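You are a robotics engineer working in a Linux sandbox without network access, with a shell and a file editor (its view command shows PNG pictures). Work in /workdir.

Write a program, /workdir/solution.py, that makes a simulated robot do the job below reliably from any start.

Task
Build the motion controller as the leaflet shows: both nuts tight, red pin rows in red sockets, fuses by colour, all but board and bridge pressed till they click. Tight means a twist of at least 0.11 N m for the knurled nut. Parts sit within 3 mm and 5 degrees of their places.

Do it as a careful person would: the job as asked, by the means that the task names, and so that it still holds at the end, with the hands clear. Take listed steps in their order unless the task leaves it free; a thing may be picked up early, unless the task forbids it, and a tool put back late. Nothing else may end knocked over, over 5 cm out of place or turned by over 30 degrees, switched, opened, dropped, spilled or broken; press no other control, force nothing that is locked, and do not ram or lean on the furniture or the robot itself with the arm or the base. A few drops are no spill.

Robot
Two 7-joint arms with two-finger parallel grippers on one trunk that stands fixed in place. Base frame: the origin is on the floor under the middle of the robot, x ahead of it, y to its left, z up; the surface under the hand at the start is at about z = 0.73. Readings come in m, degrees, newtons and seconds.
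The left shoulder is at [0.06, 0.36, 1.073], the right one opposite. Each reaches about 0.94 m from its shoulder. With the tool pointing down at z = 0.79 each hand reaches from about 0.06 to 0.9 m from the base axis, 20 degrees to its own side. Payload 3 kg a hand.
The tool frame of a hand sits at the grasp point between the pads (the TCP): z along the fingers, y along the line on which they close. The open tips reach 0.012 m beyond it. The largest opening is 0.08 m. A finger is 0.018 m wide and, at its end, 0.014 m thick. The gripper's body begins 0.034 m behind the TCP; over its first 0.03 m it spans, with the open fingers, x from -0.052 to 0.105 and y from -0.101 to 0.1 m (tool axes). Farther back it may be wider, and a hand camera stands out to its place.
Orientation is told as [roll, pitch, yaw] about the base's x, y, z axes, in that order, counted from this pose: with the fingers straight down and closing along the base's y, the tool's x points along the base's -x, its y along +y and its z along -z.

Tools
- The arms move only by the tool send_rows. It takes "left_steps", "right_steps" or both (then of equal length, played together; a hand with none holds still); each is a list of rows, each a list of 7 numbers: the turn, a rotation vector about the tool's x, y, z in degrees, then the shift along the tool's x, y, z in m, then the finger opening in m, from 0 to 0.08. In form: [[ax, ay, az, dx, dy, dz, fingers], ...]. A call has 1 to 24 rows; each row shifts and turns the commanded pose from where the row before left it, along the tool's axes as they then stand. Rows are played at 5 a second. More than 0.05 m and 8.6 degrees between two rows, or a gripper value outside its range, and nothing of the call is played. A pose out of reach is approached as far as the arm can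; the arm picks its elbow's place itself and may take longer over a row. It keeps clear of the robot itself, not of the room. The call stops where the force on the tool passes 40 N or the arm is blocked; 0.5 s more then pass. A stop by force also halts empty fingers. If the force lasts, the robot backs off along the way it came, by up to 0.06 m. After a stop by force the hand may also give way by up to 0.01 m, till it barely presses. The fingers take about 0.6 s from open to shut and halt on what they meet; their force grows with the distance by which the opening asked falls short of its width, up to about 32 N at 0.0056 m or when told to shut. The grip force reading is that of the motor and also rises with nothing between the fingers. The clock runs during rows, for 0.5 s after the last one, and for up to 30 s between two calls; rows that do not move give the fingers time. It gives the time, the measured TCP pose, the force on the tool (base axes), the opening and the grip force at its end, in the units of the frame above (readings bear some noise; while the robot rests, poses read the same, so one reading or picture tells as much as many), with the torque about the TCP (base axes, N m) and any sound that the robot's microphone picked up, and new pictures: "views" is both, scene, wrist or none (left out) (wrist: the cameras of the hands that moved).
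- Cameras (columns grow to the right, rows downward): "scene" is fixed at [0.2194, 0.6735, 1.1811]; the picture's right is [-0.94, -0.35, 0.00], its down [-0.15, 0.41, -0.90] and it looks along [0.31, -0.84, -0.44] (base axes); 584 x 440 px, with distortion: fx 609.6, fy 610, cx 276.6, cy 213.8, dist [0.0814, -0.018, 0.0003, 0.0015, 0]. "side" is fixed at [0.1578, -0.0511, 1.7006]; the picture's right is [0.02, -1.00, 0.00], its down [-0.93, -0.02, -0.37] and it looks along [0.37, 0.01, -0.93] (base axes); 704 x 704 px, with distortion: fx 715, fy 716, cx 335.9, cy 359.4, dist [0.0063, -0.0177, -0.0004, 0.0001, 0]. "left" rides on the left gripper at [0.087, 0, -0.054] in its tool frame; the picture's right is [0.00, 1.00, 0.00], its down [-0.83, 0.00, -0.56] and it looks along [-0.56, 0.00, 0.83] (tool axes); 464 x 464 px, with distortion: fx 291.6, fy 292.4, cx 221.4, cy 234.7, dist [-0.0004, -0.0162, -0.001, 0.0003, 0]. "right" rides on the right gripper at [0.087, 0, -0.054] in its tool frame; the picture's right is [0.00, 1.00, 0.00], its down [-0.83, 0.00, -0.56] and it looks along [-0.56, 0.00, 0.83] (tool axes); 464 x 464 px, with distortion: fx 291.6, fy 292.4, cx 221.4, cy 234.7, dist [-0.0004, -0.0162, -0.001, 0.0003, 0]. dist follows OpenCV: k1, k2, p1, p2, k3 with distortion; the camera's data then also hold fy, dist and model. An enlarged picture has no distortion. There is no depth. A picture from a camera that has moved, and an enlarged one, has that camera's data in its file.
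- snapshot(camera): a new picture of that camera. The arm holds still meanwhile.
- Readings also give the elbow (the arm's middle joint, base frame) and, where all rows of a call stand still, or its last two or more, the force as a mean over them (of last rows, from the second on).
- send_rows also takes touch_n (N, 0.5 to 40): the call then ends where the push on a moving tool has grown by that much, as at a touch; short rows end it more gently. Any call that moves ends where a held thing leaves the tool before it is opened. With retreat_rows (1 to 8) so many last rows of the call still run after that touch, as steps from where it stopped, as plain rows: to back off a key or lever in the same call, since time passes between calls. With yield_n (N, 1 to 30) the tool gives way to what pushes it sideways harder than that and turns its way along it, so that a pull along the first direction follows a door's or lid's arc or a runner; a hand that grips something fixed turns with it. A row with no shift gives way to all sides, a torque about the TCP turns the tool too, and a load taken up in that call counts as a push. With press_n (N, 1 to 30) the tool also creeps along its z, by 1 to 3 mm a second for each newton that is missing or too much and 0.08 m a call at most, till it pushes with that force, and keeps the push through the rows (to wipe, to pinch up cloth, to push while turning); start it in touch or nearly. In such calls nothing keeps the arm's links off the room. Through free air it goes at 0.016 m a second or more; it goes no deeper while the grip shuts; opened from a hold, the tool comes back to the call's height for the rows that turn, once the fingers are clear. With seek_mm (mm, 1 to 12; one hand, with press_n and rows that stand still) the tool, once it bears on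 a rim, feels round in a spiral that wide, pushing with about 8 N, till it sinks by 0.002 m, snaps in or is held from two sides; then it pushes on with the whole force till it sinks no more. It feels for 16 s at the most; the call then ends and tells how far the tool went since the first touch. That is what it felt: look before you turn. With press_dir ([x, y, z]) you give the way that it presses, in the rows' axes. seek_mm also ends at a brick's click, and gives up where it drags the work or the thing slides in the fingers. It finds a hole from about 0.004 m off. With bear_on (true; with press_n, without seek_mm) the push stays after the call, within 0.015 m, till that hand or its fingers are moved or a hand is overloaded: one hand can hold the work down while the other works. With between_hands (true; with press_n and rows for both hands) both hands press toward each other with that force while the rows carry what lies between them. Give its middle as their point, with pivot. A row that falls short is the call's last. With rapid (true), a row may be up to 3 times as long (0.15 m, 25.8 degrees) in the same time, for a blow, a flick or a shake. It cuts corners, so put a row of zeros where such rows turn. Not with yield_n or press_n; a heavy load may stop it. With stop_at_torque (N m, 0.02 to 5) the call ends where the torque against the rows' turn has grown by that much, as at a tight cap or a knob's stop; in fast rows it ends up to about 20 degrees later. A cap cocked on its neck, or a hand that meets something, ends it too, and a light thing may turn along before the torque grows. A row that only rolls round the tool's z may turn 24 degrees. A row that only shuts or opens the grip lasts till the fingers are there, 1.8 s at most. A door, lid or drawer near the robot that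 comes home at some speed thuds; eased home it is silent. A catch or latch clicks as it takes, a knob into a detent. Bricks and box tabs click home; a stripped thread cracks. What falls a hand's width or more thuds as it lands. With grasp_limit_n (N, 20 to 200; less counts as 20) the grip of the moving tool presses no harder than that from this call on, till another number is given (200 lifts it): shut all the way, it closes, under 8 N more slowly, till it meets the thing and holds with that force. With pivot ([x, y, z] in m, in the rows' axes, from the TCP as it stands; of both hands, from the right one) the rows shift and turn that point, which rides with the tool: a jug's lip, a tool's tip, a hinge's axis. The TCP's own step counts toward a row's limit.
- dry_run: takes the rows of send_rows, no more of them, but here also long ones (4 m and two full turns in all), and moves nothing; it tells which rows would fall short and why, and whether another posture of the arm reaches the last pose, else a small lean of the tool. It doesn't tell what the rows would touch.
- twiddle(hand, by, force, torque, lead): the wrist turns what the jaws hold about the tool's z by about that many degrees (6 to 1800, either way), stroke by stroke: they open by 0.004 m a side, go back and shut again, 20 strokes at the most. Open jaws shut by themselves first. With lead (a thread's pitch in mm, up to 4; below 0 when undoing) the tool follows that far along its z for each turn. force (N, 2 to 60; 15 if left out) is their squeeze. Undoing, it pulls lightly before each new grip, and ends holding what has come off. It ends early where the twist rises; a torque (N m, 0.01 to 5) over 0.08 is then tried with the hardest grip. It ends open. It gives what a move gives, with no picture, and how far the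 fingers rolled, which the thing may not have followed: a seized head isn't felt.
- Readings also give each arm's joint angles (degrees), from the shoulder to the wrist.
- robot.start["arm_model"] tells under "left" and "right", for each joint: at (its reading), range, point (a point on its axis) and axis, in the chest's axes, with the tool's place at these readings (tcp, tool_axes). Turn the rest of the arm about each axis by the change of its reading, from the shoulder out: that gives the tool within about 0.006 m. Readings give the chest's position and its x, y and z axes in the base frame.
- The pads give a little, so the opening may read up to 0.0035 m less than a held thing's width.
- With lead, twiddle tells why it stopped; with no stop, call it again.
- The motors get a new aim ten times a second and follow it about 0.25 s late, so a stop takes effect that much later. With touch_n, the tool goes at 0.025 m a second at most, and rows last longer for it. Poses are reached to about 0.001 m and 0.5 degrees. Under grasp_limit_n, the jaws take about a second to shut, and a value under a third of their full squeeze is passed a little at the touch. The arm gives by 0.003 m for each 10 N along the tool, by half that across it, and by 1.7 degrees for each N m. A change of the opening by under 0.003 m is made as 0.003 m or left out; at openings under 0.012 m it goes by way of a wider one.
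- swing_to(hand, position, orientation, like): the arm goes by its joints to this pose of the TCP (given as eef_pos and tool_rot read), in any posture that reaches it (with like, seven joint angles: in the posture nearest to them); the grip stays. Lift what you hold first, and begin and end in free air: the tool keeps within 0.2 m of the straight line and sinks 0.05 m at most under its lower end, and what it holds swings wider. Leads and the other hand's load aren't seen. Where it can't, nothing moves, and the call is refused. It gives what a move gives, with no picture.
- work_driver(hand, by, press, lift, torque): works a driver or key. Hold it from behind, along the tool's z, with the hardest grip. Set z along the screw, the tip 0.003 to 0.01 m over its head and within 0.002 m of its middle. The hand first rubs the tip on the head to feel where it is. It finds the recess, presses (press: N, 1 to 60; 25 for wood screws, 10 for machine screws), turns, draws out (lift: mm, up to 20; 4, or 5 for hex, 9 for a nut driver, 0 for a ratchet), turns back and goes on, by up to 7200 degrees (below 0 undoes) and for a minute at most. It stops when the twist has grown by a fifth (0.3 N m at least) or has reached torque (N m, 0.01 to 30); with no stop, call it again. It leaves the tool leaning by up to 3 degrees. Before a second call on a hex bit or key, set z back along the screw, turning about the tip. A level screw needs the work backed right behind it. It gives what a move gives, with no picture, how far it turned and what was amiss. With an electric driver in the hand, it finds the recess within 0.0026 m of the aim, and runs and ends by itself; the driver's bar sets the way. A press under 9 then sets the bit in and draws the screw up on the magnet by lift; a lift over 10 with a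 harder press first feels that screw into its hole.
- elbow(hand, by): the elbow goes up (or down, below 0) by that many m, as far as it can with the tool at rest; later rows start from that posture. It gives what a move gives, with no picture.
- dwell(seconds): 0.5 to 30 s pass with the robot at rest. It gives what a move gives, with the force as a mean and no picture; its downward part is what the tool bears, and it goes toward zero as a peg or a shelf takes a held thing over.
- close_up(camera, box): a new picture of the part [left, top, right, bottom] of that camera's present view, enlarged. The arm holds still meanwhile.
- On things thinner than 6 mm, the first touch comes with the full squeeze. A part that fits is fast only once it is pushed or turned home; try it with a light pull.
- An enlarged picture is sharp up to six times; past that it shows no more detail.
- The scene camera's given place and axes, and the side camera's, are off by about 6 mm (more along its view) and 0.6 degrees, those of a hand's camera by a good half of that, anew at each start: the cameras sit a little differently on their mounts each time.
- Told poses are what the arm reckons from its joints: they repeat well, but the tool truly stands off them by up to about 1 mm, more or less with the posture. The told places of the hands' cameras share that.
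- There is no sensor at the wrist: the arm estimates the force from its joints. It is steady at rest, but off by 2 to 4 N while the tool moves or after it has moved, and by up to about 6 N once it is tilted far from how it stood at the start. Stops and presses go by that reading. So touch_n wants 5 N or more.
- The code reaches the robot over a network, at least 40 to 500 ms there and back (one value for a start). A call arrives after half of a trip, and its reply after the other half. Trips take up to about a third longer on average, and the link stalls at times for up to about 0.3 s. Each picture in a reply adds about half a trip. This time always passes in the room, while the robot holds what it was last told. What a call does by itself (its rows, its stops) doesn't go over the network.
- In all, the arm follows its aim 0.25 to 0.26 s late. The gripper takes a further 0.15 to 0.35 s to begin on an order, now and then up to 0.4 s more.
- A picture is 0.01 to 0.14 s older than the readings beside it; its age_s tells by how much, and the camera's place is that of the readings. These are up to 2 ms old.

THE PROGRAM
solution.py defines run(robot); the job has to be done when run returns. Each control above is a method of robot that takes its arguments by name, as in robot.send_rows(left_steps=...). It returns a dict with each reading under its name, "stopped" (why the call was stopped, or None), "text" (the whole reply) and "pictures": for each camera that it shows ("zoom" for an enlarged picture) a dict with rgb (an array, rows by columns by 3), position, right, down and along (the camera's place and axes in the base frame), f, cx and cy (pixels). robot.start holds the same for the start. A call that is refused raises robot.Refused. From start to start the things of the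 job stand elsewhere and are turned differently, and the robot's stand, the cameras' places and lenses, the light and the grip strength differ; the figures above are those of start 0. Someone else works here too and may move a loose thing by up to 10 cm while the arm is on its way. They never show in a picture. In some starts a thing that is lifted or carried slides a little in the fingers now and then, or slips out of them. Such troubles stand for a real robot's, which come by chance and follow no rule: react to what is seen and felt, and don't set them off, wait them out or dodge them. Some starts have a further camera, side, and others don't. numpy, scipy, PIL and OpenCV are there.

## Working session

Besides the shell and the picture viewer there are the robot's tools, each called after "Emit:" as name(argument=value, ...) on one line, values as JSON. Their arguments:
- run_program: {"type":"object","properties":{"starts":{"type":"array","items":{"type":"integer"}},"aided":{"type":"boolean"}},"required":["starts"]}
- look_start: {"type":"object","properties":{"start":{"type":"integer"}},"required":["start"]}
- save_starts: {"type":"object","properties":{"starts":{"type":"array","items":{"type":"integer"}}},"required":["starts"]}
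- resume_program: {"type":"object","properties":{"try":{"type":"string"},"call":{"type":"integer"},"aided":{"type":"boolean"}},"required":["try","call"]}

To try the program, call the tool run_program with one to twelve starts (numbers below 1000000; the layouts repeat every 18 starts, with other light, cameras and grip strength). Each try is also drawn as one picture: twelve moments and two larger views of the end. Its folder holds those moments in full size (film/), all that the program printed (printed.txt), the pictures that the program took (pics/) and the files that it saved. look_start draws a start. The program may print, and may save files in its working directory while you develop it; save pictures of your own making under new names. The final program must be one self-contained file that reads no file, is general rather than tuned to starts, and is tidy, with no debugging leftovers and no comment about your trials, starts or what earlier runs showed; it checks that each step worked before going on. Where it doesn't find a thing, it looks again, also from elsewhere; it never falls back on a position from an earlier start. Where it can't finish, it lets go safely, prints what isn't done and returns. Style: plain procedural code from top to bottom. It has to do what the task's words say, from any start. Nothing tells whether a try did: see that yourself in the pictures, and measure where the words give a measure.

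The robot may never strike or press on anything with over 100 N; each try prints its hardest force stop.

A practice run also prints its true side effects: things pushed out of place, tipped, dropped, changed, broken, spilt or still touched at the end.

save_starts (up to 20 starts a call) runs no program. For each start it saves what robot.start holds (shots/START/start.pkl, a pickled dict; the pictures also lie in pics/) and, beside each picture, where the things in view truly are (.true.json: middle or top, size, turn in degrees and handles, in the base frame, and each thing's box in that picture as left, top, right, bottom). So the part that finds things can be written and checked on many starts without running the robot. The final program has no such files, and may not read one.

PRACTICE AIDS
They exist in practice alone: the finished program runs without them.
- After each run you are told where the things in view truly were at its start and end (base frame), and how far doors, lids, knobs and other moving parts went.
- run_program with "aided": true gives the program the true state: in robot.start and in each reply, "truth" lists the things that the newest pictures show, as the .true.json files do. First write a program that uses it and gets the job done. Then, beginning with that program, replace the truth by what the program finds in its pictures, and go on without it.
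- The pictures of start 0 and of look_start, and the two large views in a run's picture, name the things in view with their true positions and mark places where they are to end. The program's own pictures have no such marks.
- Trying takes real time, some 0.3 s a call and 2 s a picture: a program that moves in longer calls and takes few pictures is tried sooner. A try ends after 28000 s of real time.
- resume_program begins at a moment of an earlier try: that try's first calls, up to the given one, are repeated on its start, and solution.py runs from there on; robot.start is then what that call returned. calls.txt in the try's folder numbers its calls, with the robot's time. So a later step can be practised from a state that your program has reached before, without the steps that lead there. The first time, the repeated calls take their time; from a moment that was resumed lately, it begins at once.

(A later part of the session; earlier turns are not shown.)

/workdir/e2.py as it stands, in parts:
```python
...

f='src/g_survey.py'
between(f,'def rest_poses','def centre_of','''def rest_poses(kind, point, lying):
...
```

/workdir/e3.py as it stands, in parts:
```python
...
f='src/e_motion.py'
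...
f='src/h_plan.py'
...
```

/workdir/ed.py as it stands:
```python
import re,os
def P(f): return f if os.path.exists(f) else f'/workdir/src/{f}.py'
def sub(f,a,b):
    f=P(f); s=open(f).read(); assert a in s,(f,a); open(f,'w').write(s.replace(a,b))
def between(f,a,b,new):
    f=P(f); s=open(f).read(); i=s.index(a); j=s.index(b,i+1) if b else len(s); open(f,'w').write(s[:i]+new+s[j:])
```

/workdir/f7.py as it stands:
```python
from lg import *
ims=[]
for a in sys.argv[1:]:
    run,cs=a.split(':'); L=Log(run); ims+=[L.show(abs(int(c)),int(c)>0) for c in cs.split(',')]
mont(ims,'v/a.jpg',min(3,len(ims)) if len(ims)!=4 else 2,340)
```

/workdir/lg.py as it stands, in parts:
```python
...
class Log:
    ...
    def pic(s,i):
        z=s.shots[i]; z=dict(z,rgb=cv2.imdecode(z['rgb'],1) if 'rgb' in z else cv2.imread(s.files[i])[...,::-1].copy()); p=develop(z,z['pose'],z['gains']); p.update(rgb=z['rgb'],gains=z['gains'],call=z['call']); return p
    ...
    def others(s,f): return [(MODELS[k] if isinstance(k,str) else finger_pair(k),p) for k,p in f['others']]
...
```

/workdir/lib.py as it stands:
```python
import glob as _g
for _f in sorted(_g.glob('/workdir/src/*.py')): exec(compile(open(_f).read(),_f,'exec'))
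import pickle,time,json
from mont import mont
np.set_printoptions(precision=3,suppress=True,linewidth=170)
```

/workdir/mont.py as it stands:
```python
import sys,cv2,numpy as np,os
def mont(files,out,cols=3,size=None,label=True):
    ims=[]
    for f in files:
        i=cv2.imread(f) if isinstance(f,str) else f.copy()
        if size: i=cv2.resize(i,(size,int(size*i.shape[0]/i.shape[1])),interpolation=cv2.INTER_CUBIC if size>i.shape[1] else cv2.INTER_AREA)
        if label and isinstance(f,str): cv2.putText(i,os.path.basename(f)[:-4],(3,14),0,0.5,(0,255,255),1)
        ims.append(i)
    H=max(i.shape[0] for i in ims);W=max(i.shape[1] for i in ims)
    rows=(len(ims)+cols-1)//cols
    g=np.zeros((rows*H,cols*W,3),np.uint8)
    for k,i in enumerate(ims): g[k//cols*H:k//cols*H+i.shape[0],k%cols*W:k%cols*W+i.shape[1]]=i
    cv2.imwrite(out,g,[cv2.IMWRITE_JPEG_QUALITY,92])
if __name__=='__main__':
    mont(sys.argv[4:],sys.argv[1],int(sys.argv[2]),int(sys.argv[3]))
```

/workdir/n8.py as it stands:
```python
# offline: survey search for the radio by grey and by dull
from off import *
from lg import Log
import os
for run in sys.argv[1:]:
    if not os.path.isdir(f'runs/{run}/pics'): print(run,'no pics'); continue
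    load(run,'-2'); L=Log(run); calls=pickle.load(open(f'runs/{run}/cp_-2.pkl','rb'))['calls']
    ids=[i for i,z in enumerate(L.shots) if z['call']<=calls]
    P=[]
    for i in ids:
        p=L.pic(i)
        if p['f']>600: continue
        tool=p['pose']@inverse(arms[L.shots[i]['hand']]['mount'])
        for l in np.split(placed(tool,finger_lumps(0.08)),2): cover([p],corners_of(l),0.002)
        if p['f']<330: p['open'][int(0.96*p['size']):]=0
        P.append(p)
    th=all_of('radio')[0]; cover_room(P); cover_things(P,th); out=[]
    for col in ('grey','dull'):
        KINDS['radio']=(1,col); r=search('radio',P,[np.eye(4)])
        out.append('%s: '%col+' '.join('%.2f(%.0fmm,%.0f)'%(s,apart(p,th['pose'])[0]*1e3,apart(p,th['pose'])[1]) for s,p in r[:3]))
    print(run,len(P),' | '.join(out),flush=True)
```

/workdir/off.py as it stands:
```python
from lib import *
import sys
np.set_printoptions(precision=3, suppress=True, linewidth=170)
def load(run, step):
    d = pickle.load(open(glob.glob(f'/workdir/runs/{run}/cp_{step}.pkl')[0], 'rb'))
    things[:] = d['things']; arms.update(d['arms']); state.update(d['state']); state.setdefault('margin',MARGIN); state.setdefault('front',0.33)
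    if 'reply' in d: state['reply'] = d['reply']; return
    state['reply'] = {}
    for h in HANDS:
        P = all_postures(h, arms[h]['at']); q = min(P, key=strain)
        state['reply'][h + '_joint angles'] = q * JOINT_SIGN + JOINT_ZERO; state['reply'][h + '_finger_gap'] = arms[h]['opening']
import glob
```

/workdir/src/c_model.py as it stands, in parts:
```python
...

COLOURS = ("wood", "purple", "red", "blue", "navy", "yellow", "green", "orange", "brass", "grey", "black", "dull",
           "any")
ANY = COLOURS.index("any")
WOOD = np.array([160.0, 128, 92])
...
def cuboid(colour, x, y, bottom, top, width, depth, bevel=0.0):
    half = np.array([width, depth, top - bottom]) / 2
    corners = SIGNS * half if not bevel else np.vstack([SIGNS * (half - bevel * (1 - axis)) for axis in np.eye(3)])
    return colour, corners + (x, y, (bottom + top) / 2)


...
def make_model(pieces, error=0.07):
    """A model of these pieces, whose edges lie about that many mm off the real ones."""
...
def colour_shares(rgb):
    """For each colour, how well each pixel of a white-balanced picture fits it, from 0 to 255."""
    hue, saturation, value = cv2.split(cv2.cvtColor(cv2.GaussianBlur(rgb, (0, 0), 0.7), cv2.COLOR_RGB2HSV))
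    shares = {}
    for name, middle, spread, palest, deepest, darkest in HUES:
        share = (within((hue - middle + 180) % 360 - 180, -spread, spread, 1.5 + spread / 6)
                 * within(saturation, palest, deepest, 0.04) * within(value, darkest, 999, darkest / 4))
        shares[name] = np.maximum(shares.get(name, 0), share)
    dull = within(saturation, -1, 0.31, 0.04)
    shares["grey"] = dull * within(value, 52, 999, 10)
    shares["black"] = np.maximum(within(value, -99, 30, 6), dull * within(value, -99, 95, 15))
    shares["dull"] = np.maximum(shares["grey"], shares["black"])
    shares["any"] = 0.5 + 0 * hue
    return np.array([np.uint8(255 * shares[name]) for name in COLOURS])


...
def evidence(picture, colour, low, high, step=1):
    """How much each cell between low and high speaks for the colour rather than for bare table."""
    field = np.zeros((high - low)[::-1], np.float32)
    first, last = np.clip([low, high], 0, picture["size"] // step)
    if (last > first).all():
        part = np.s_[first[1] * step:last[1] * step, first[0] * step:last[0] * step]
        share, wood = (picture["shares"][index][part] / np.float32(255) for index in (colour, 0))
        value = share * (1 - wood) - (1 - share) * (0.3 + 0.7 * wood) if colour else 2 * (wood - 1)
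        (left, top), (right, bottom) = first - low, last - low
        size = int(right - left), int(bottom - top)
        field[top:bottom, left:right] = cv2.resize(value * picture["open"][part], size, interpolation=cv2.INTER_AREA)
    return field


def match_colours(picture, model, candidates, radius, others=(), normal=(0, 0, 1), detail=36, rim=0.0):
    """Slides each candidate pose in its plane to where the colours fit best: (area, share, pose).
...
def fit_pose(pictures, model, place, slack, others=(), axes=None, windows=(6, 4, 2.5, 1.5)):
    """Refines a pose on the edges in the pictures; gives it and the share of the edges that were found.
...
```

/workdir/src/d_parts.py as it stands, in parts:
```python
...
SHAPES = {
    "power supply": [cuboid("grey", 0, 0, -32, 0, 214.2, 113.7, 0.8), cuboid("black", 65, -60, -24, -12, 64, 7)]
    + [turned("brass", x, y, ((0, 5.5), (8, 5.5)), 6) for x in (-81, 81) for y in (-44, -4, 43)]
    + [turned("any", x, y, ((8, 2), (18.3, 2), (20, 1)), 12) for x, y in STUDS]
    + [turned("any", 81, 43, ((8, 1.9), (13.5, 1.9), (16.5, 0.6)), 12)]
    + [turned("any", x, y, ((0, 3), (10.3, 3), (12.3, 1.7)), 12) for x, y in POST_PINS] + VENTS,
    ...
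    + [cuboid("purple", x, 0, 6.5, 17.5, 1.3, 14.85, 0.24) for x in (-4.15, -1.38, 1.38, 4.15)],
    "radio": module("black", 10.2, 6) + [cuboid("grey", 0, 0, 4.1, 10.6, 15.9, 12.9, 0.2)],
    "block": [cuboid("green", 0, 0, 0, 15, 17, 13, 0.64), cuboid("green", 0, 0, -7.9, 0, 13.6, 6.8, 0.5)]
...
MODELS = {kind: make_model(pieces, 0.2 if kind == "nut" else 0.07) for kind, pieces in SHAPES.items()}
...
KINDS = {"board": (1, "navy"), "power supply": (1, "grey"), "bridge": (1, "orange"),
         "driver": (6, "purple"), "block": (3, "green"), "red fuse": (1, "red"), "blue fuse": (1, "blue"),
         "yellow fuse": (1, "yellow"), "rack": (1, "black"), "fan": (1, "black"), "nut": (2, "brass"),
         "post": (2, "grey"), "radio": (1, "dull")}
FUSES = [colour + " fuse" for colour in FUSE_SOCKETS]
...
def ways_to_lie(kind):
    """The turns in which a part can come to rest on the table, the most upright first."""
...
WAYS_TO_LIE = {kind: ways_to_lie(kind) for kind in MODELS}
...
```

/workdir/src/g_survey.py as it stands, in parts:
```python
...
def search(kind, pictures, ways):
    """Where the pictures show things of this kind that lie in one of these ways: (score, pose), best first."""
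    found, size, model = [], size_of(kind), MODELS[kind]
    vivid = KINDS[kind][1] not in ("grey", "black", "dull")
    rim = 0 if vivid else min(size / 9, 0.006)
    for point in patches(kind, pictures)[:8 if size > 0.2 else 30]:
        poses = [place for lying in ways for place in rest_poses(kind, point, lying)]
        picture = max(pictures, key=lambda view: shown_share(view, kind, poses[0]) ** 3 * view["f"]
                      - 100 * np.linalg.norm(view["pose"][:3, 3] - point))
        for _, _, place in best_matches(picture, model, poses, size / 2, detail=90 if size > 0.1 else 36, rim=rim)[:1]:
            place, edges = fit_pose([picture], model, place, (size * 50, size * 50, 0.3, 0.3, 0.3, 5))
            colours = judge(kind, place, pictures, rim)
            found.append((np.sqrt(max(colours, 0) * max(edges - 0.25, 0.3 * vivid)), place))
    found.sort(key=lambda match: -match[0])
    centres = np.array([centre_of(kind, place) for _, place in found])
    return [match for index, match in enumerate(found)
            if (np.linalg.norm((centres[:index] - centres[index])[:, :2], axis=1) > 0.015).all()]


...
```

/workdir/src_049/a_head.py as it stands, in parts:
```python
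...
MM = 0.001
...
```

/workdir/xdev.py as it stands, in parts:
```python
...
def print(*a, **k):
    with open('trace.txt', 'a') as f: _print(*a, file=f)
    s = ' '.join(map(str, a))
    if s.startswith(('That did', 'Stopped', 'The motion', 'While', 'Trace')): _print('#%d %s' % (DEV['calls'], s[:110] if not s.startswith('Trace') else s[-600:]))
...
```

```bash
cd /workdir && ls runs/053_start33/pics | wc -l; grep -v "measure_anew \(right\|left\)\|measure_controller\|measure_loose\| gap \|CHECKPOINT r\|TROUBLE\|measure_anew radio\|STOPPED.*asked" runs/053_start33/trace.txt | cut -c1-130 | awk '/DROP radio/,/CHECKPOINT 16/' | grep -v "measure_held.* 0\.[5-9].$" | sed 's/ t=[0-9]* cpu=[0-9]*//' | head -170
```

```text
2036
#836 DROP radio
  #837 {'heard': 'thud'}
That did not work: the radio has left the hand.
#839 find_again radio at [0.5382, 0.0519, 0.736] up 1.00
#855 relocate radio at [0.4997, 0.0117, 0.7407] up -1.00
#855 pick radio at [0.4997, 0.0117, 0.7407] up -1.00 left cost 0.7 w 23.4
  #865 measure_held left [ 0.1 -0.2  0.5 -0.2 -0.1 -0.2] 0.48
#865 put_down [0.446, 0.1, 0.738]
#879 relocate radio at [0.4489, 0.1009, 0.7382] up -0.10
#879 pick radio at [0.4489, 0.1009, 0.7382] up -0.10 right cost 2.7 w 23.4
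  #889 measure_held right [ 0.  -0.6  0.2 -0.7  0.1 -0.1] 0.22
  #889 measure_held right [ 0.  -0.7  0.2 -2.5  0.  -0.1] 0.30
That did not work: the radio is not seen in the hand.
#889 lay_down right
#889 put_down [0.444, 0.102, 0.738]
  #892 measure_held right [-0.  -0.6  0.1 -0.4 -0.5 -0.2] 0.34
  #892 measure_held right [-0.  -0.7  0.1 -1.8 -0.5 -0.2] 0.34
#897 find_again radio at [0.4442, 0.1023, 0.7376] up 0.00
#921 relocate radio at [0.443, 0.1003, 0.7382] up -0.12
#921 pick radio at [0.443, 0.1003, 0.7382] up -0.12 right cost 1.1 w 23.4
  #931 measure_held right [-0.  -0.1 -0.  -0.1 -0.6  0.1] 0.37
  #931 measure_held right [-0.  -0.1 -0.1 -0.7 -0.6  0. ] 0.37
#932 put_down [0.504, 0.06, 0.736]
#945 pick radio at [0.5032, 0.0676, 0.7362] up 1.00 right cost 0.8 w 12.9
#955 enter 15 radio right
#957 DROP radio
  #958 {'heard': 'thud'}
That did not work: the radio has left the hand.
#960 find_again radio at [0.4778, 0.1037, 0.736] up 1.00
#973 pick radio at [0.4485, 0.1836, 0.7361] up 1.00 right cost 0.6 w 12.9
#983 enter 15 radio right
#985 DROP radio
  #986 {'heard': 'thud'}
That did not work: the radio has left the hand.
#988 find_again radio at [0.5018, 0.052, 0.736] up 1.00
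#1003 relocate radio at [0.482, 0.0171, 0.7406] up -1.00
#1003 pick radio at [0.482, 0.0171, 0.7406] up -1.00 left cost 1.9 w 15.3
  #1013 measure_held left [-0.3  0.1  0.7  0.2  0.4  0.1] 0.39
  #1013 measure_held left [-0.3  0.1  0.4  0.2  2.   0.1] 0.34
#1013 put_down [0.446, 0.1, 0.742]
#1027 relocate radio at [0.4272, 0.1001, 0.7407] up -1.00
#1027 pick radio at [0.4272, 0.1001, 0.7407] up -1.00 left cost 1.3 w 15.3
#1038 put_down [0.446, 0.1, 0.742]
#1052 relocate radio at [0.4285, 0.1005, 0.7406] up -1.00
#1052 pick radio at [0.4285, 0.1005, 0.7406] up -1.00 right cost 1.4 w 15.3
#1063 put_down [0.504, 0.062, 0.742]
#1076 relocate radio at [0.5016, 0.0431, 0.7407] up -1.00
#1076 pick radio at [0.5016, 0.0431, 0.7407] up -1.00 left cost 2.0 w 15.3
#1086 put_down [0.446, 0.1, 0.742]
#1101 relocate radio at [0.4272, 0.0997, 0.7406] up -1.00
#1101 pick radio at [0.4272, 0.0997, 0.7406] up -1.00 left cost 4.3 w 15.3
#1112 put_down [0.446, 0.1, 0.742]
#1126 relocate radio at [0.4266, 0.1008, 0.7407] up -1.00
#1126 pick radio at [0.4266, 0.1008, 0.7407] up -1.00 right cost 0.7 w 23.4
#1137 put_down [0.504, 0.062, 0.738]
#1150 relocate radio at [0.503, 0.0644, 0.7383] up -0.12
#1150 pick radio at [0.503, 0.0644, 0.7383] up -0.12 right cost 0.7 w 23.4
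#1159 put_down [0.504, 0.062, 0.738]
#1171 relocate radio at [0.5027, 0.061, 0.7382] up -0.12
#1171 pick radio at [0.5027, 0.061, 0.7382] up -0.12 left cost 0.9 w 23.4
  #1180 measure_held left [-0.1  0.3 -0.1  0.1 -0.1  0.1] 0.38
  #1180 measure_held left [-0.1  0.3 -0.1  0.1 -0.1  0.1] 0.38
#1180 put_down [0.444, 0.102, 0.738]
  #1182 measure_held left [ 0.  0.  0.  0.  0. -0.] 0.37
  #1182 measure_held left [ 0.   0.1  0.1  0.   0.  -0. ] 0.37
That did not work: the radio could not be taken.
#1192 relocate radio at [0.4441, 0.1007, 0.7383] up -0.12
#1192 pick radio at [0.4441, 0.1007, 0.7383] up -0.12 left cost 3.5 w 23.4
#1199 find_again radio at [0.4443, 0.1007, 0.738] up -0.12
#1223 pick radio at [0.4441, 0.1008, 0.7383] up -0.12 right cost 4.1 w 23.4
  #1233 measure_held right [-0.1  0.  -0.  -0.1 -0.6 -0.6] 0.43
  #1233 measure_held right [-0.  -0.1  0.3 -1.4 -0.9 -0.7] 0.42
#1234 put_down [0.504, 0.06, 0.736]
#1247 pick radio at [0.5002, 0.0621, 0.7362] up 1.00 right cost 0.6 w 12.9
#1257 enter 15 radio right
#1260 DROP radio
  #1261 {'heard': 'thud'}
That did not work: the radio has left the hand.
#1263 find_again radio at [0.4818, 0.0889, 0.736] up 1.00
#1287 find_controller 
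  #1290 find_controller right [ 1.2  0.8 -0.6 -0.2 -0.2  0. ] 0.82
  #1292 find_controller right [ 0.2  0.  -0.4 -0.  -0.2 -0. ] 0.81
#1322 relocate radio at [0.4613, 0.0305, 0.7408] up -1.00
#1322 pick radio at [0.4613, 0.0305, 0.7408] up -1.00 left cost 2.2 w 15.3
  #1333 measure_held left [-0.   0.1  0.5  0.2  0.3 -0.1] 0.35
  #1333 measure_held left [ 0.4  0.1  0.5  0.3  0.4 -0.2] 0.39
#1333 put_down [0.446, 0.1, 0.742]
#1348 relocate radio at [0.4306, 0.1035, 0.7407] up -1.00
#1348 pick radio at [0.4306, 0.1035, 0.7407] up -1.00 right cost 4.4 w 15.3
#1359 put_down [0.504, 0.062, 0.742]
#1372 relocate radio at [0.503, 0.0431, 0.7407] up -1.00
#1372 pick radio at [0.503, 0.0431, 0.7407] up -1.00 right cost 3.5 w 15.3
  #1381 measure_held right [ 0.7  0.1 -0.7  0.2 -0.1 -0.2] 0.37
  #1381 measure_held right [ 1.1  0.1 -0.7  0.2 -0.1 -0.2] 0.44
#1381 put_down [0.504, 0.062, 0.742]
#1394 relocate radio at [0.5016, 0.0436, 0.7406] up -1.00
#1394 pick radio at [0.5016, 0.0436, 0.7406] up -1.00 left cost 5.0 w 15.3
#1404 put_down [0.446, 0.1, 0.742]
#1419 relocate radio at [0.4278, 0.1009, 0.7406] up -1.00
#1419 pick radio at [0.4278, 0.1009, 0.7406] up -1.00 left cost 1.7 w 23.4
  #1429 measure_held left [ 0.1  0.2  0.5  0.1  0.4 -0. ] 0.30
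  #1429 measure_held left [ 0.   0.4  0.9  3.8 -0.   0. ] 0.41
#1430 put_down [0.446, 0.1, 0.738]
#1444 relocate radio at [0.449, 0.0995, 0.7382] up -0.12
#1444 pick radio at [0.449, 0.0995, 0.7382] up -0.12 left cost 2.8 w 23.4
#1451 find_again radio at [0.4497, 0.0994, 0.738] up -0.12
#1476 pick radio at [0.4491, 0.0995, 0.7382] up -0.13 left cost 5.8 w 23.4
#1483 find_again radio at [0.4492, 0.1, 0.7381] up -0.13
#1507 pick radio at [0.4489, 0.0997, 0.7383] up -0.13 right cost 5.9 w 23.4
  #1517 measure_held right [ 0.   0.4  0.  -0.4 -0.2  0. ] 0.25
  #1517 measure_held right [ 0.   0.2  0.3 -1.3 -0.1 -0.1] 0.28
That did not work: the radio is not seen in the hand.
#1517 lay_down right
#1517 put_down [0.443, 0.102, 0.738]
  #1520 measure_held right [ 0.   0.3  0.1 -0.5  0.1  0. ] 0.41
  #1520 measure_held right [ 0.   0.2  0.3 -1.1  0.1  0. ] 0.42
#1525 find_again radio at [0.4426, 0.1016, 0.7376] up 0.00
#1538 relocate radio at [0.4437, 0.0999, 0.7382] up -0.12
#1538 pick radio at [0.4437, 0.0999, 0.7382] up -0.12 right cost 1.1 w 23.4
#1544 find_again radio at [0.4439, 0.1009, 0.7385] up -0.12
#1557 pick radio at [0.4441, 0.1, 0.7381] up -0.09 left cost 1.5 w 23.4
  #1566 measure_held left [ 0.   0.2 -0.  -0.2  0.2  0.2] 0.30
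  #1566 measure_held left [ 0.1  0.2 -0.2 -1.5  0.1 -0.2] 0.24
That did not work: the radio is not seen in the hand.
#1566 lay_down left
#1566 put_down [0.443, 0.098, 0.738]
  #1568 measure_held left [ 0.   0.1  0.  -0.4  0.3  0. ] 0.25
  #1568 measure_held left [ 0.   0.1 -0.1 -1.3  0.3 -0. ] 0.25
#1573 find_again radio at [0.4426, 0.0984, 0.7376] up 0.00
#1586 relocate radio at [0.443, 0.099, 0.7381] up -0.11
#1586 pick radio at [0.443, 0.099, 0.7381] up -0.11 left cost 1.2 w 23.4
  #1595 measure_held left [ 0.1  0.6 -0.1 -0.2 -0.1  0.3] 0.24
  #1595 measure_held left [ 0.1  0.6 -0.3 -0.9 -0.1  0.1] 0.27
That did not work: the radio is not seen in the hand.
#1595 lay_down left
#1595 put_down [0.442, 0.1, 0.738]
  #1597 measure_held left [ 0.1  0.6 -0.1 -0.1 -0.1  0.1] 0.28
  #1597 measure_held left [ 0.4 -8.2  2.3 15.1  0.3 -0.3] 0.11
#1602 find_again radio at [0.4419, 0.1, 0.7376] up 0.00
#1615 relocate radio at [0.4427, 0.1002, 0.7383] up -0.11
#1615 pick radio at [0.4427, 0.1002, 0.7383] up -0.11 left cost 1.2 w 23.4
#1622 find_again radio at [0.4426, 0.0996, 0.7379] up -0.12
#1635 pick radio at [0.4429, 0.0998, 0.7382] up -0.12 right cost 1.2 w 23.4
  #1644 measure_held right [ 0.  -0.2  0.1 -0.3  0.  -0.2] 0.21
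  #1644 measure_held right [-0.  -0.3 -0.1 -2.3 -0.6 -0.1] 0.26
That did not work: the radio is not seen in the hand.
#1644 lay_down right
#1644 put_down [0.506, 0.062, 0.738]
  #1647 measure_held right [-0.  -0.6  0.1 -0.2 -0.4 -0.2] 0.38
  #1647 measure_held right [-0.  -0.7  0.2 -1.3 -0.4 -0.3] 0.39
#1652 find_again radio at [0.5058, 0.0616, 0.7376] up 0.00
#1665 relocate radio at [0.5026, 0.0602, 0.7382] up -0.13
#1665 pick radio at [0.5026, 0.0602, 0.7382] up -0.13 left cost 0.7 w 23.4
  #1674 measure_held left [-0.1 -0.9 -0.   0.1 -0.   0.3] 0.49
  #1674 measure_held left [-0.1 -1.  -0.5  2.6 -0.   0.2] 0.39
#1674 put_down [0.444, 0.102, 0.738]
  #1676 measure_held left [-0.  -0.1 -0.1  0.1  0.  -0. ] 0.44
  #1676 measure_held left [-0.  -0.1 -0.1  0.1  0.   0. ] 0.45
#1686 relocate radio at [0.4443, 0.1012, 0.7382] up -0.12
#1686 pick radio at [0.4443, 0.1012, 0.7382] up -0.12 left cost 6.6 w 23.4
  #1696 measure_held left [ 0.  -0.6  0.1 -0.2 -0.2 -0.1] 0.34
  #1696 measure_held left [-0.  -0.6 -0.1 -1.1 -0.2  0. ] 0.41
#1697 put_down [0.444, 0.1, 0.736]
#1711 pick radio at [0.4465, 0.0982, 0.7362] up 1.00 right cost 1.2 w 12.9
#1722 enter 15 radio right
#1733 look_across right
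  #1751 {'heard': 'snap'}
CHECKPOINT 16 call 1753 time 3205.2
```

```bash
cd /workdir && export OMP_NUM_THREADS=1 && awk '/#1192 t=/,/#1199 t=/' runs/053_start33/trace.txt | cut -c1-130; awk '/#1444 t=/,/#1451 t=/' runs/053_start33/trace.txt | cut -c1-130;  python3 f7.py 053_start33:889,1517,1566,1644,1013,1429,1198,1450,1543
```

```text
#1192 t=2064 cpu=262 relocate radio at [0.4441, 0.1007, 0.7383] up -0.12
#1192 t=2064 cpu=266 pick radio at [0.4441, 0.1007, 0.7383] up -0.12 left cost 3.5 w 23.4
  #1196 measure_loose left [-0.2  0.4  0.  -0.   0.6 -0. ] 0.50
  #1198 measure_loose left [ 0.1 -0.3  0.2 -0.1 -0.1 -0.3] 0.27
#1199 t=2089 cpu=266 find_again radio at [0.4443, 0.1007, 0.738] up -0.12
#1444 t=2588 cpu=446 relocate radio at [0.449, 0.0995, 0.7382] up -0.12
#1444 t=2588 cpu=450 pick radio at [0.449, 0.0995, 0.7382] up -0.12 left cost 2.8 w 23.4
  #1448 measure_loose left [-0.1  0.3 -0.7  0.   0.1 -0.1] 0.48
  #1450 measure_loose left [ 1.2 -0.2  0.2  0.  -0.2 -0. ] 0.26
#1451 t=2610 cpu=450 find_again radio at [0.4497, 0.0994, 0.738] up -0.12
```

View /workdir/v/a.jpg

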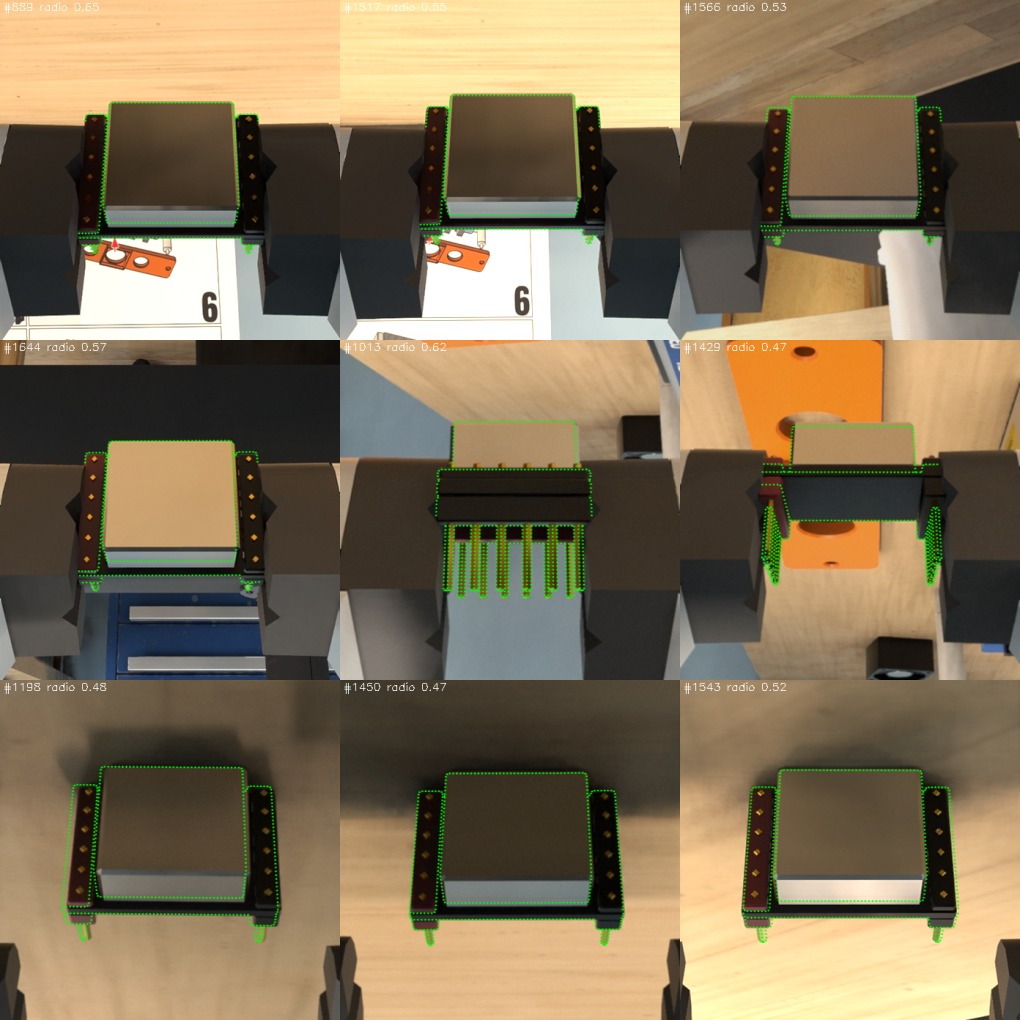

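```bash
cd /workdir && export OMP_NUM_THREADS=1 && python3 - <<'E'
from off import *
from lg import Log
import lib
def com(kind):
    H=[ConvexHull(p) for _,p in SHAPES[kind]]
    return np.average([p.mean(0) for _,p in SHAPES[kind]],0,[h.volume for h in H])*MM
for k in ('radio','driver','block','nut','red fuse','fan','post'):
    old=[np.round(w[2,:3],2).tolist() for w in WAYS_TO_LIE[k]]
    g=ways_to_lie.__globals__; m=g['middle_of']; g['middle_of']=lambda model: com(k)
    new=[np.round(w[2,:3],2).tolist() for w in ways_to_lie(k)]; g['middle_of']=m
    print(k,(com(k)*1e3).round(1),'\n  ',old,'\n  ',new)
L=Log('049_start20')
e=[max(f['out'][1] for f in L.fits if f['call']==c and f['kind']=='radio') for c in sorted({f['call'] for f in L.fits if f['kind']=='radio' and 790<f['call']<1540})]
print(np.round(e,2))
E
grep -v "measure_anew \(right\|left\)\|measure_controller\|measure_loose\| gap \|CHECKPOINT r\|TROUBLE\|STOPPED.*asked" runs/053_start33/trace.txt | cut -c1-130 | awk '/CHECKPOINT 16/,/fan can/' | grep -v "measure_held.* 0\.[5-9].$" | sed 's/ t=[0-9]* cpu=[0-9]*//' | head -70
```

```text
radio [-0.  -0.   5.5] 
   [[0.0, 0.0, 1.0], [1.0, 0.0, 0.04], [-1.0, 0.0, 0.04], [0.0, 1.0, 0.0], [-0.0, -1.0, 0.0], [0.83, 0.0, -0.55], [-0.83, 0.0, -0.55], [-0.0, 0.0, -1.0]] 
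   [[0.0, 0.0, 1.0], [0.0, 0.98, -0.21], [-0.0, -0.98, -0.21], [-0.0, 0.0, -1.0]]
driver [0.  0.  6.8] 
   [[0.0, 0.0, 1.0], [0.0, 0.98, -0.22], [-0.0, -0.98, -0.22], [0.97, 0.0, -0.23], [-0.97, 0.0, -0.23], [-0.0, 0.0, -1.0]] 
   [[0.0, 0.0, 1.0], [0.0, 0.98, -0.22], [-0.0, -0.98, -0.22], [0.97, 0.0, -0.23], [-0.97, 0.0, -0.23], [-0.0, 0.0, -1.0]]
block [-0.  -0.   5.5] 
   [[0.0, 0.0, 1.0], [1.0, 0.0, 0.0], [-0.0, -1.0, 0.0], [0.0, 1.0, 0.0], [-1.0, 0.0, 0.0], [-0.0, 0.0, -1.0]] 
   [[0.0, 0.0, 1.0], [1.0, 0.0, 0.0], [-0.0, -1.0, 0.0], [0.0, 1.0, 0.0], [-1.0, 0.0, 0.0], [-0.0, 0.0, -1.0]]
nut [-0.   0.   7.8] 
   [[0.0, 0.0, 1.0], [-0.39, -0.76, 0.53], [-0.71, 0.71, 0.0], [-0.0, 0.0, -1.0]] 
   [[0.0, 0.0, 1.0], [-0.39, -0.76, 0.53], [-0.71, 0.71, 0.0], [-0.0, 0.0, -1.0]]
red fuse [0.  0.  6.3] 
   [[-0.0, -1.0, 0.04], [1.0, 0.0, 0.03], [-0.0, 0.0, -1.0]] 
   [[-0.0, -1.0, 0.04], [1.0, 0.0, 0.03], [-0.0, 0.0, -1.0]]
fan [0.  0.  9.7] 
   [[0.0, 0.0, 1.0], [1.0, 0.0, 0.0], [-0.0, 0.0, -1.0]] 
   [[0.0, 0.0, 1.0], [1.0, 0.0, 0.0], [-0.0, 0.0, -1.0]]
post [-0.   0.  25.5] 
   [[0.0, 0.0, 1.0], [0.89, 0.45, 0.0], [-0.0, 0.0, -1.0]] 
   [[0.0, 0.0, 1.0], [0.89, 0.45, 0.0], [-0.0, 0.0, -1.0]]
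[0.52 0.   0.48 0.22 0.32 0.48 0.24 0.08 0.59 0.   0.68 0.23 0.2  0.6  0.25 0.2  0.19 0.   0.51 0.22 0.15 0.55 0.26 0.11 0.24 0.   0.5  0.24 0.2  0.47 0.22 0.11 0.55
 0.   0.6  0.22 0.29 0.5  0.23 0.13 0.53 0.   0.48 0.22 0.19 0.62 0.24 0.11 0.21 0.   0.52 0.22 0.25 0.58 0.23 0.11 0.48 0.   0.51 0.23 0.15 0.47 0.22 0.14 0.23 0.  ]
CHECKPOINT 16 call 1753 time 3205.2
#1753 pick post at [0.5504, -0.264, 0.73] up 1.00 right cost 0.1 w 14.4
#1763 enter 16 post right
#1765 DROP post
That did not work: the post has left the hand.
#1768 find_again post at [0.4594, 0.1596, 0.73] up 1.00
#1777 measure_anew post at [0.4594, 0.1596, 0.73] up 1.00
#1781 pick post at [0.4307, 0.1101, 0.7376] up -0.01 left cost 0.8 w 14.4
#1791 pass_over left
  #1795 pass_over right [-0.2 -1.2  2.2 -0.4  0.1  0. ] 0.92
  #1797 pass_over right [-0.2  0.   0.3  0.  -0.1  0. ] 0.57
#1803 enter 16 post right
#1814 look_across right
  #1832 {'heard': 'snap'}
CHECKPOINT 17 call 1834 time 3305.1
#1834 pick post at [0.4798, -0.2709, 0.73] up 1.00 right cost 0.1 w 14.4
#1844 enter 17 post right
#1846 DROP post
  #1847 {'heard': 'thud'}
That did not work: the post has left the hand.
#1849 find_again post at [0.4091, 0.1209, 0.73] up 1.00
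#1859 measure_anew post at [0.4091, 0.1209, 0.73] up 1.00
#1863 pick post at [0.5323, 0.258, 0.7383] up -0.02 left cost 0.8 w 14.4
#1872 pass_over left
  #1877 pass_over right [ 0.8 -0.8  1.6  0.1 -0.2  0.1] 0.89
  #1879 pass_over right [ 0.1 -0.1 -0.3 -0.2  0.2 -0. ] 0.65
#1885 enter 17 post right
  #1898 {'heard': 'snap'}
CHECKPOINT 18 call 1900 time 3396.8
#1900 pick bridge at [0.4141, -0.0998, 0.73] up 1.00 right cost 0.7 w 47.1
#1910 enter 18 bridge right
#1913 DROP bridge
  #1914 {'heard': 'thud'}
That did not work: the bridge has left the hand.
#1916 find_again bridge at [0.5325, 0.1889, 0.73] up 1.00
#1926 measure_anew bridge at [0.5325, 0.1889, 0.73] up 1.00
#1930 pick bridge at [0.4517, 0.2387, 0.731] up 1.00 left cost 0.4 w 48.2
#1939 enter 18 bridge left
  #1950 height_seen left [ 0.1  0.3  0.6 -0.3  0.3 -0.1] 0.58
  #1950 height_seen left [ 0.1  0.3  0.7 -0.2  0.3 -0.1] 0.59
  #1950 height_seen left [ 0.1  0.3  0.7 -0.3  0.3 -0.1] 0.59
  #1950 height_seen left [ 0.1  0.3  0.7 -0.3  0.3 -0.1] 0.59
  height seen 0.72
CHECKPOINT 19 call 1950 time 3460.7
#1950 pick fan at [0.4559, -0.3992, 0.73] up 1.00 right cost 0.4 w 40.0
#1960 enter 19 fan right
#1963 DROP fan
  #1964 {'heard': 'thud'}
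That did not work: the fan has left the hand.
#1966 find_again fan at [0.4239, 0.0737, 0.73] up 1.00
#1976 measure_anew fan at [0.4239, 0.0737, 0.73] up 1.00
#1982 pick fan at [0.3794, 0.0227, 0.7301] up 1.00 right cost 0.2 w 40.0
#1992 enter 19 fan right
#1995 DROP fan
  #1996 {'heard': 'thud'}
  #1997 {'heard': 'thud'}
That did not work: the fan has left the hand.
#1998 find_again fan at [0.4135, 0.0705, 0.73] up 1.00
#2007 measure_anew fan at [0.4135, 0.0705, 0.73] up 1.00
#2011 find_controller 
  #2015 find_controller right [-0.5  2.4  1.4  0.1 -0.1 -0.2] 0.74
  #2017 find_controller right [ 0.2  0.1 -0.2  0.1 -0.1 -0. ] 0.71
#2042 measure_anew fan at [0.4135, 0.0705, 0.73] up 1.00
#2046 measure_anew fan at [0.4135, 0.0705, 0.73] up 1.00
#2076 measure_anew fan at [0.4135, 0.0705, 0.73] up 1.00
That did not work: the fan can't be found.
```

```bash
cd /workdir && export OMP_NUM_THREADS=1 && ls -d runs/*/pics | tr '\n' ' ' && python3 - <<'E'
import re
s=open('n8.py').read()
s=s.replace("for col in ('grey','dull'):\n        KINDS['radio']=(1,col); r=","for col in ('grey','any'):\n        MODELS['radio']=make_model(SHAPES['radio'][:-1]+[(col,SHAPES['radio'][-1][1])]); r=")
open('n8.py','w').write(s)
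E
python3 n8.py $(ls runs | grep -E '^04[89]_')
```

```text
runs/048_start31/pics runs/048_start32/pics runs/048_start33/pics runs/048_start34/pics runs/049_start20/pics runs/049_start30/pics runs/049_start35/pics runs/049_start52/pics runs/050_start20/pics runs/051_start30/pics runs/052_start33/pics runs/053_start33/pics 048_start31 20 grey: 0.37(0mm,0) 0.00(427mm,56) 0.00(724mm,146) | any: 0.00(0mm,0) 0.00(428mm,56) 0.00(710mm,169)
048_start32 20 grey: 0.54(0mm,0) 0.00(446mm,48) 0.00(298mm,43) | any: 0.00(0mm,0) 0.00(446mm,48) 0.00(298mm,43)
048_start33 20 grey: 0.55(0mm,0) 0.00(430mm,105) 0.00(363mm,165) | any: 0.00(0mm,0) 0.00(438mm,149) 0.00(380mm,75)
048_start34 20 grey: 0.47(0mm,0) 0.18(841mm,48) 0.00(122mm,57) | any: 0.00(0mm,0) 0.00(118mm,42) 0.00(341mm,27)
049_start20 20 grey: 0.47(0mm,0) 0.00(661mm,151) 0.00(558mm,137) | any: 0.00(0mm,0) 0.00(661mm,152) 0.00(557mm,138)
049_start30 20 grey: 0.62(0mm,0) 0.28(1038mm,148) 0.00(181mm,32) | any: 0.00(1036mm,117) 0.00(166mm,33) 0.00(0mm,0)
049_start35 20 grey: 0.43(1mm,0) 0.11(282mm,104) 0.00(845mm,104) | any: 0.00(1mm,0) 0.00(849mm,106) 0.00(809mm,86)
049_start52 20 grey: 0.54(0mm,0) 0.00(408mm,169) 0.00(365mm,147) | any: 0.00(0mm,0) 0.00(408mm,168) 0.00(365mm,146)
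```

```bash
cd /workdir && export OMP_NUM_THREADS=1 && python3 - <<'E'
from ed import *
sub('c_model','''"brass", "grey", "black", "dull",
           "any")
ANY = COLOURS.index("any")''','''"brass", "grey", "black", "steel",
           "any")
STEEL, ANY = COLOURS.index("steel"), COLOURS.index("any")''')
sub('c_model','shares["dull"] =','shares["steel"] =')
sub('c_model','''if colour else 2 * (wood - 1)
''','''if colour else 2 * (wood - 1)
        if colour == STEEL:
            # Bright steel may mirror anything, so no colour speaks against it.
            value = np.maximum(value, 0)
''')
sub('d_parts','"radio": (1, "dull")}','"radio": (1, "steel")}')
sub('d_parts','[cuboid("grey", 0, 0, 4.1, 10.6, 15.9, 12.9, 0.2)]','[cuboid("steel", 0, 0, 4.1, 10.6, 15.9, 12.9, 0.2)]')
sub('g_survey','"black", "dull")','"black", "steel")')
s=open('n8.py').read().replace("('grey','any')","('grey','steel')"); open('n8.py','w').write(s)
E
python3 n8.py $(ls runs | grep -E '^04[89]_'); cat > n12.py <<'E'
# offline: radio scores of the logged best fits, with the can grey or steel
from off import *
from lg import Log
M={c:make_model(SHAPES['radio'][:-1]+[(c,SHAPES['radio'][-1][1])]) for c in ('grey','steel')}
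for run,a,b in [x.split(':') for x in sys.argv[1:]]:
    L=Log(run); out=[]
    for c in sorted({f['call'] for f in L.fits if f['kind']=='radio' and int(a)<f['call']<int(b)}):
        f=max((f for f in L.fits if f['call']==c and f['kind']=='radio'),key=lambda f:f['out'][1])
        if f['out'][1]<0.35: continue
        P=[L.pic(i) for i in f['ids']]; r=[]
        for m in M.values():
            pl,e=fit_pose(P,m,f['out'][0],f['slack'],L.others(f),f['axes'],windows=(2.5,1.5))
            r.append(e*np.clip(0.75+match_colours(P[-1],m,[pl],0,L.others(f),detail=50)[0][1],0.45,1))
        out.append('%d:%.2f>%.2f'%(c,*r))
    print(run,' '.join(out),flush=True)
E
python3 n12.py 049_start20:790:1100 053_start33:1440:1700 051_start30:900:990
```

```text
048_start31 20 grey: 0.37(0mm,0) 0.00(427mm,56) 0.00(724mm,146) | steel: 0.40(0mm,0) 0.00(427mm,56) 0.00(723mm,49)
048_start32 20 grey: 0.54(0mm,0) 0.00(446mm,48) 0.00(298mm,43) | steel: 0.55(0mm,0) 0.00(446mm,48) 0.00(288mm,48)
048_start33 20 grey: 0.55(0mm,0) 0.00(430mm,105) 0.00(363mm,165) | steel: 0.56(0mm,0) 0.00(405mm,16) 0.00(380mm,75)
048_start34 20 grey: 0.47(0mm,0) 0.18(841mm,48) 0.00(122mm,57) | steel: 0.48(0mm,0) 0.18(841mm,48) 0.00(118mm,42)
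049_start20 20 grey: 0.47(0mm,0) 0.00(661mm,151) 0.00(558mm,137) | steel: 0.49(0mm,0) 0.00(682mm,133) 0.00(536mm,58)
049_start30 20 grey: 0.62(0mm,0) 0.28(1038mm,148) 0.00(181mm,32) | steel: 0.61(0mm,0) 0.28(1038mm,148) 0.00(181mm,32)
049_start35 20 grey: 0.43(1mm,0) 0.11(282mm,104) 0.00(845mm,104) | steel: 0.47(1mm,0) 0.12(282mm,104) 0.00(845mm,104)
049_start52 20 grey: 0.54(0mm,0) 0.00(408mm,169) 0.00(365mm,147) | steel: 0.56(0mm,0) 0.00(408mm,169) 0.00(365mm,147)
049_start20 795:0.52>0.55 828:0.54>0.54 867:0.48>0.48 887:0.59>0.57 920:0.64>0.64 958:0.53>0.53 1012:0.51>0.51 1050:0.53>0.53
053_start33 1444:0.65>0.64 1448:0.47>0.68 1450:0.26>0.49 1461:0.55>0.61 1476:0.77>0.76 1480:0.50>0.68 1482:0.26>0.47 1493:0.58>0.65 1507:0.51>0.52 1511:0.58>0.74 1513:0.34>0.55 1517:0.34>0.67 1520:0.52>0.71 1534:0.59>0.60 1538:0.74>0.74 1541:0.60>0.75 1543:0.32>0.57 1553:0.59>0.59 1557:0.53>0.59 1560:0.53>0.65 1562:0.33>0.53 1566:0.30>0.53 1568:0.26>0.50 1582:0.65>0.65 1586:0.66>0.66 1589:0.55>0.69 1591:0.29>0.52 1595:0.25>0.55 1597:0.26>0.56 1611:0.76>0.75 1615:0.71>0.71 1619:0.55>0.66 1621:0.31>0.50 1631:0.76>0.77 1635:0.78>0.78 1638:0.60>0.72 1640:0.38>0.61 1644:0.28>0.60 1647:0.41>0.64 1661:0.55>0.67 1665:0.63>0.69 1668:0.78>0.78 1670:0.63>0.63 1674:0.49>0.49 1676:0.45>0.45 1686:0.72>0.73 1690:0.48>0.62 1692:0.37>0.60 1696:0.39>0.62
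051_start30 906:0.60>0.60 909:0.82>0.82 911:0.62>0.62 915:0.45>0.45 917:0.74>0.74 920:0.53>0.53 922:0.42>0.42 937:0.60>0.60 943:0.73>0.73 947:0.87>0.87 949:0.67>0.67 953:0.41>0.41 955:0.79>0.79 958:0.66>0.66 960:0.47>0.50 966:0.54>0.54 968:0.58>0.58 972:0.48>0.47 975:0.84>0.83 978:0.86>0.85
```

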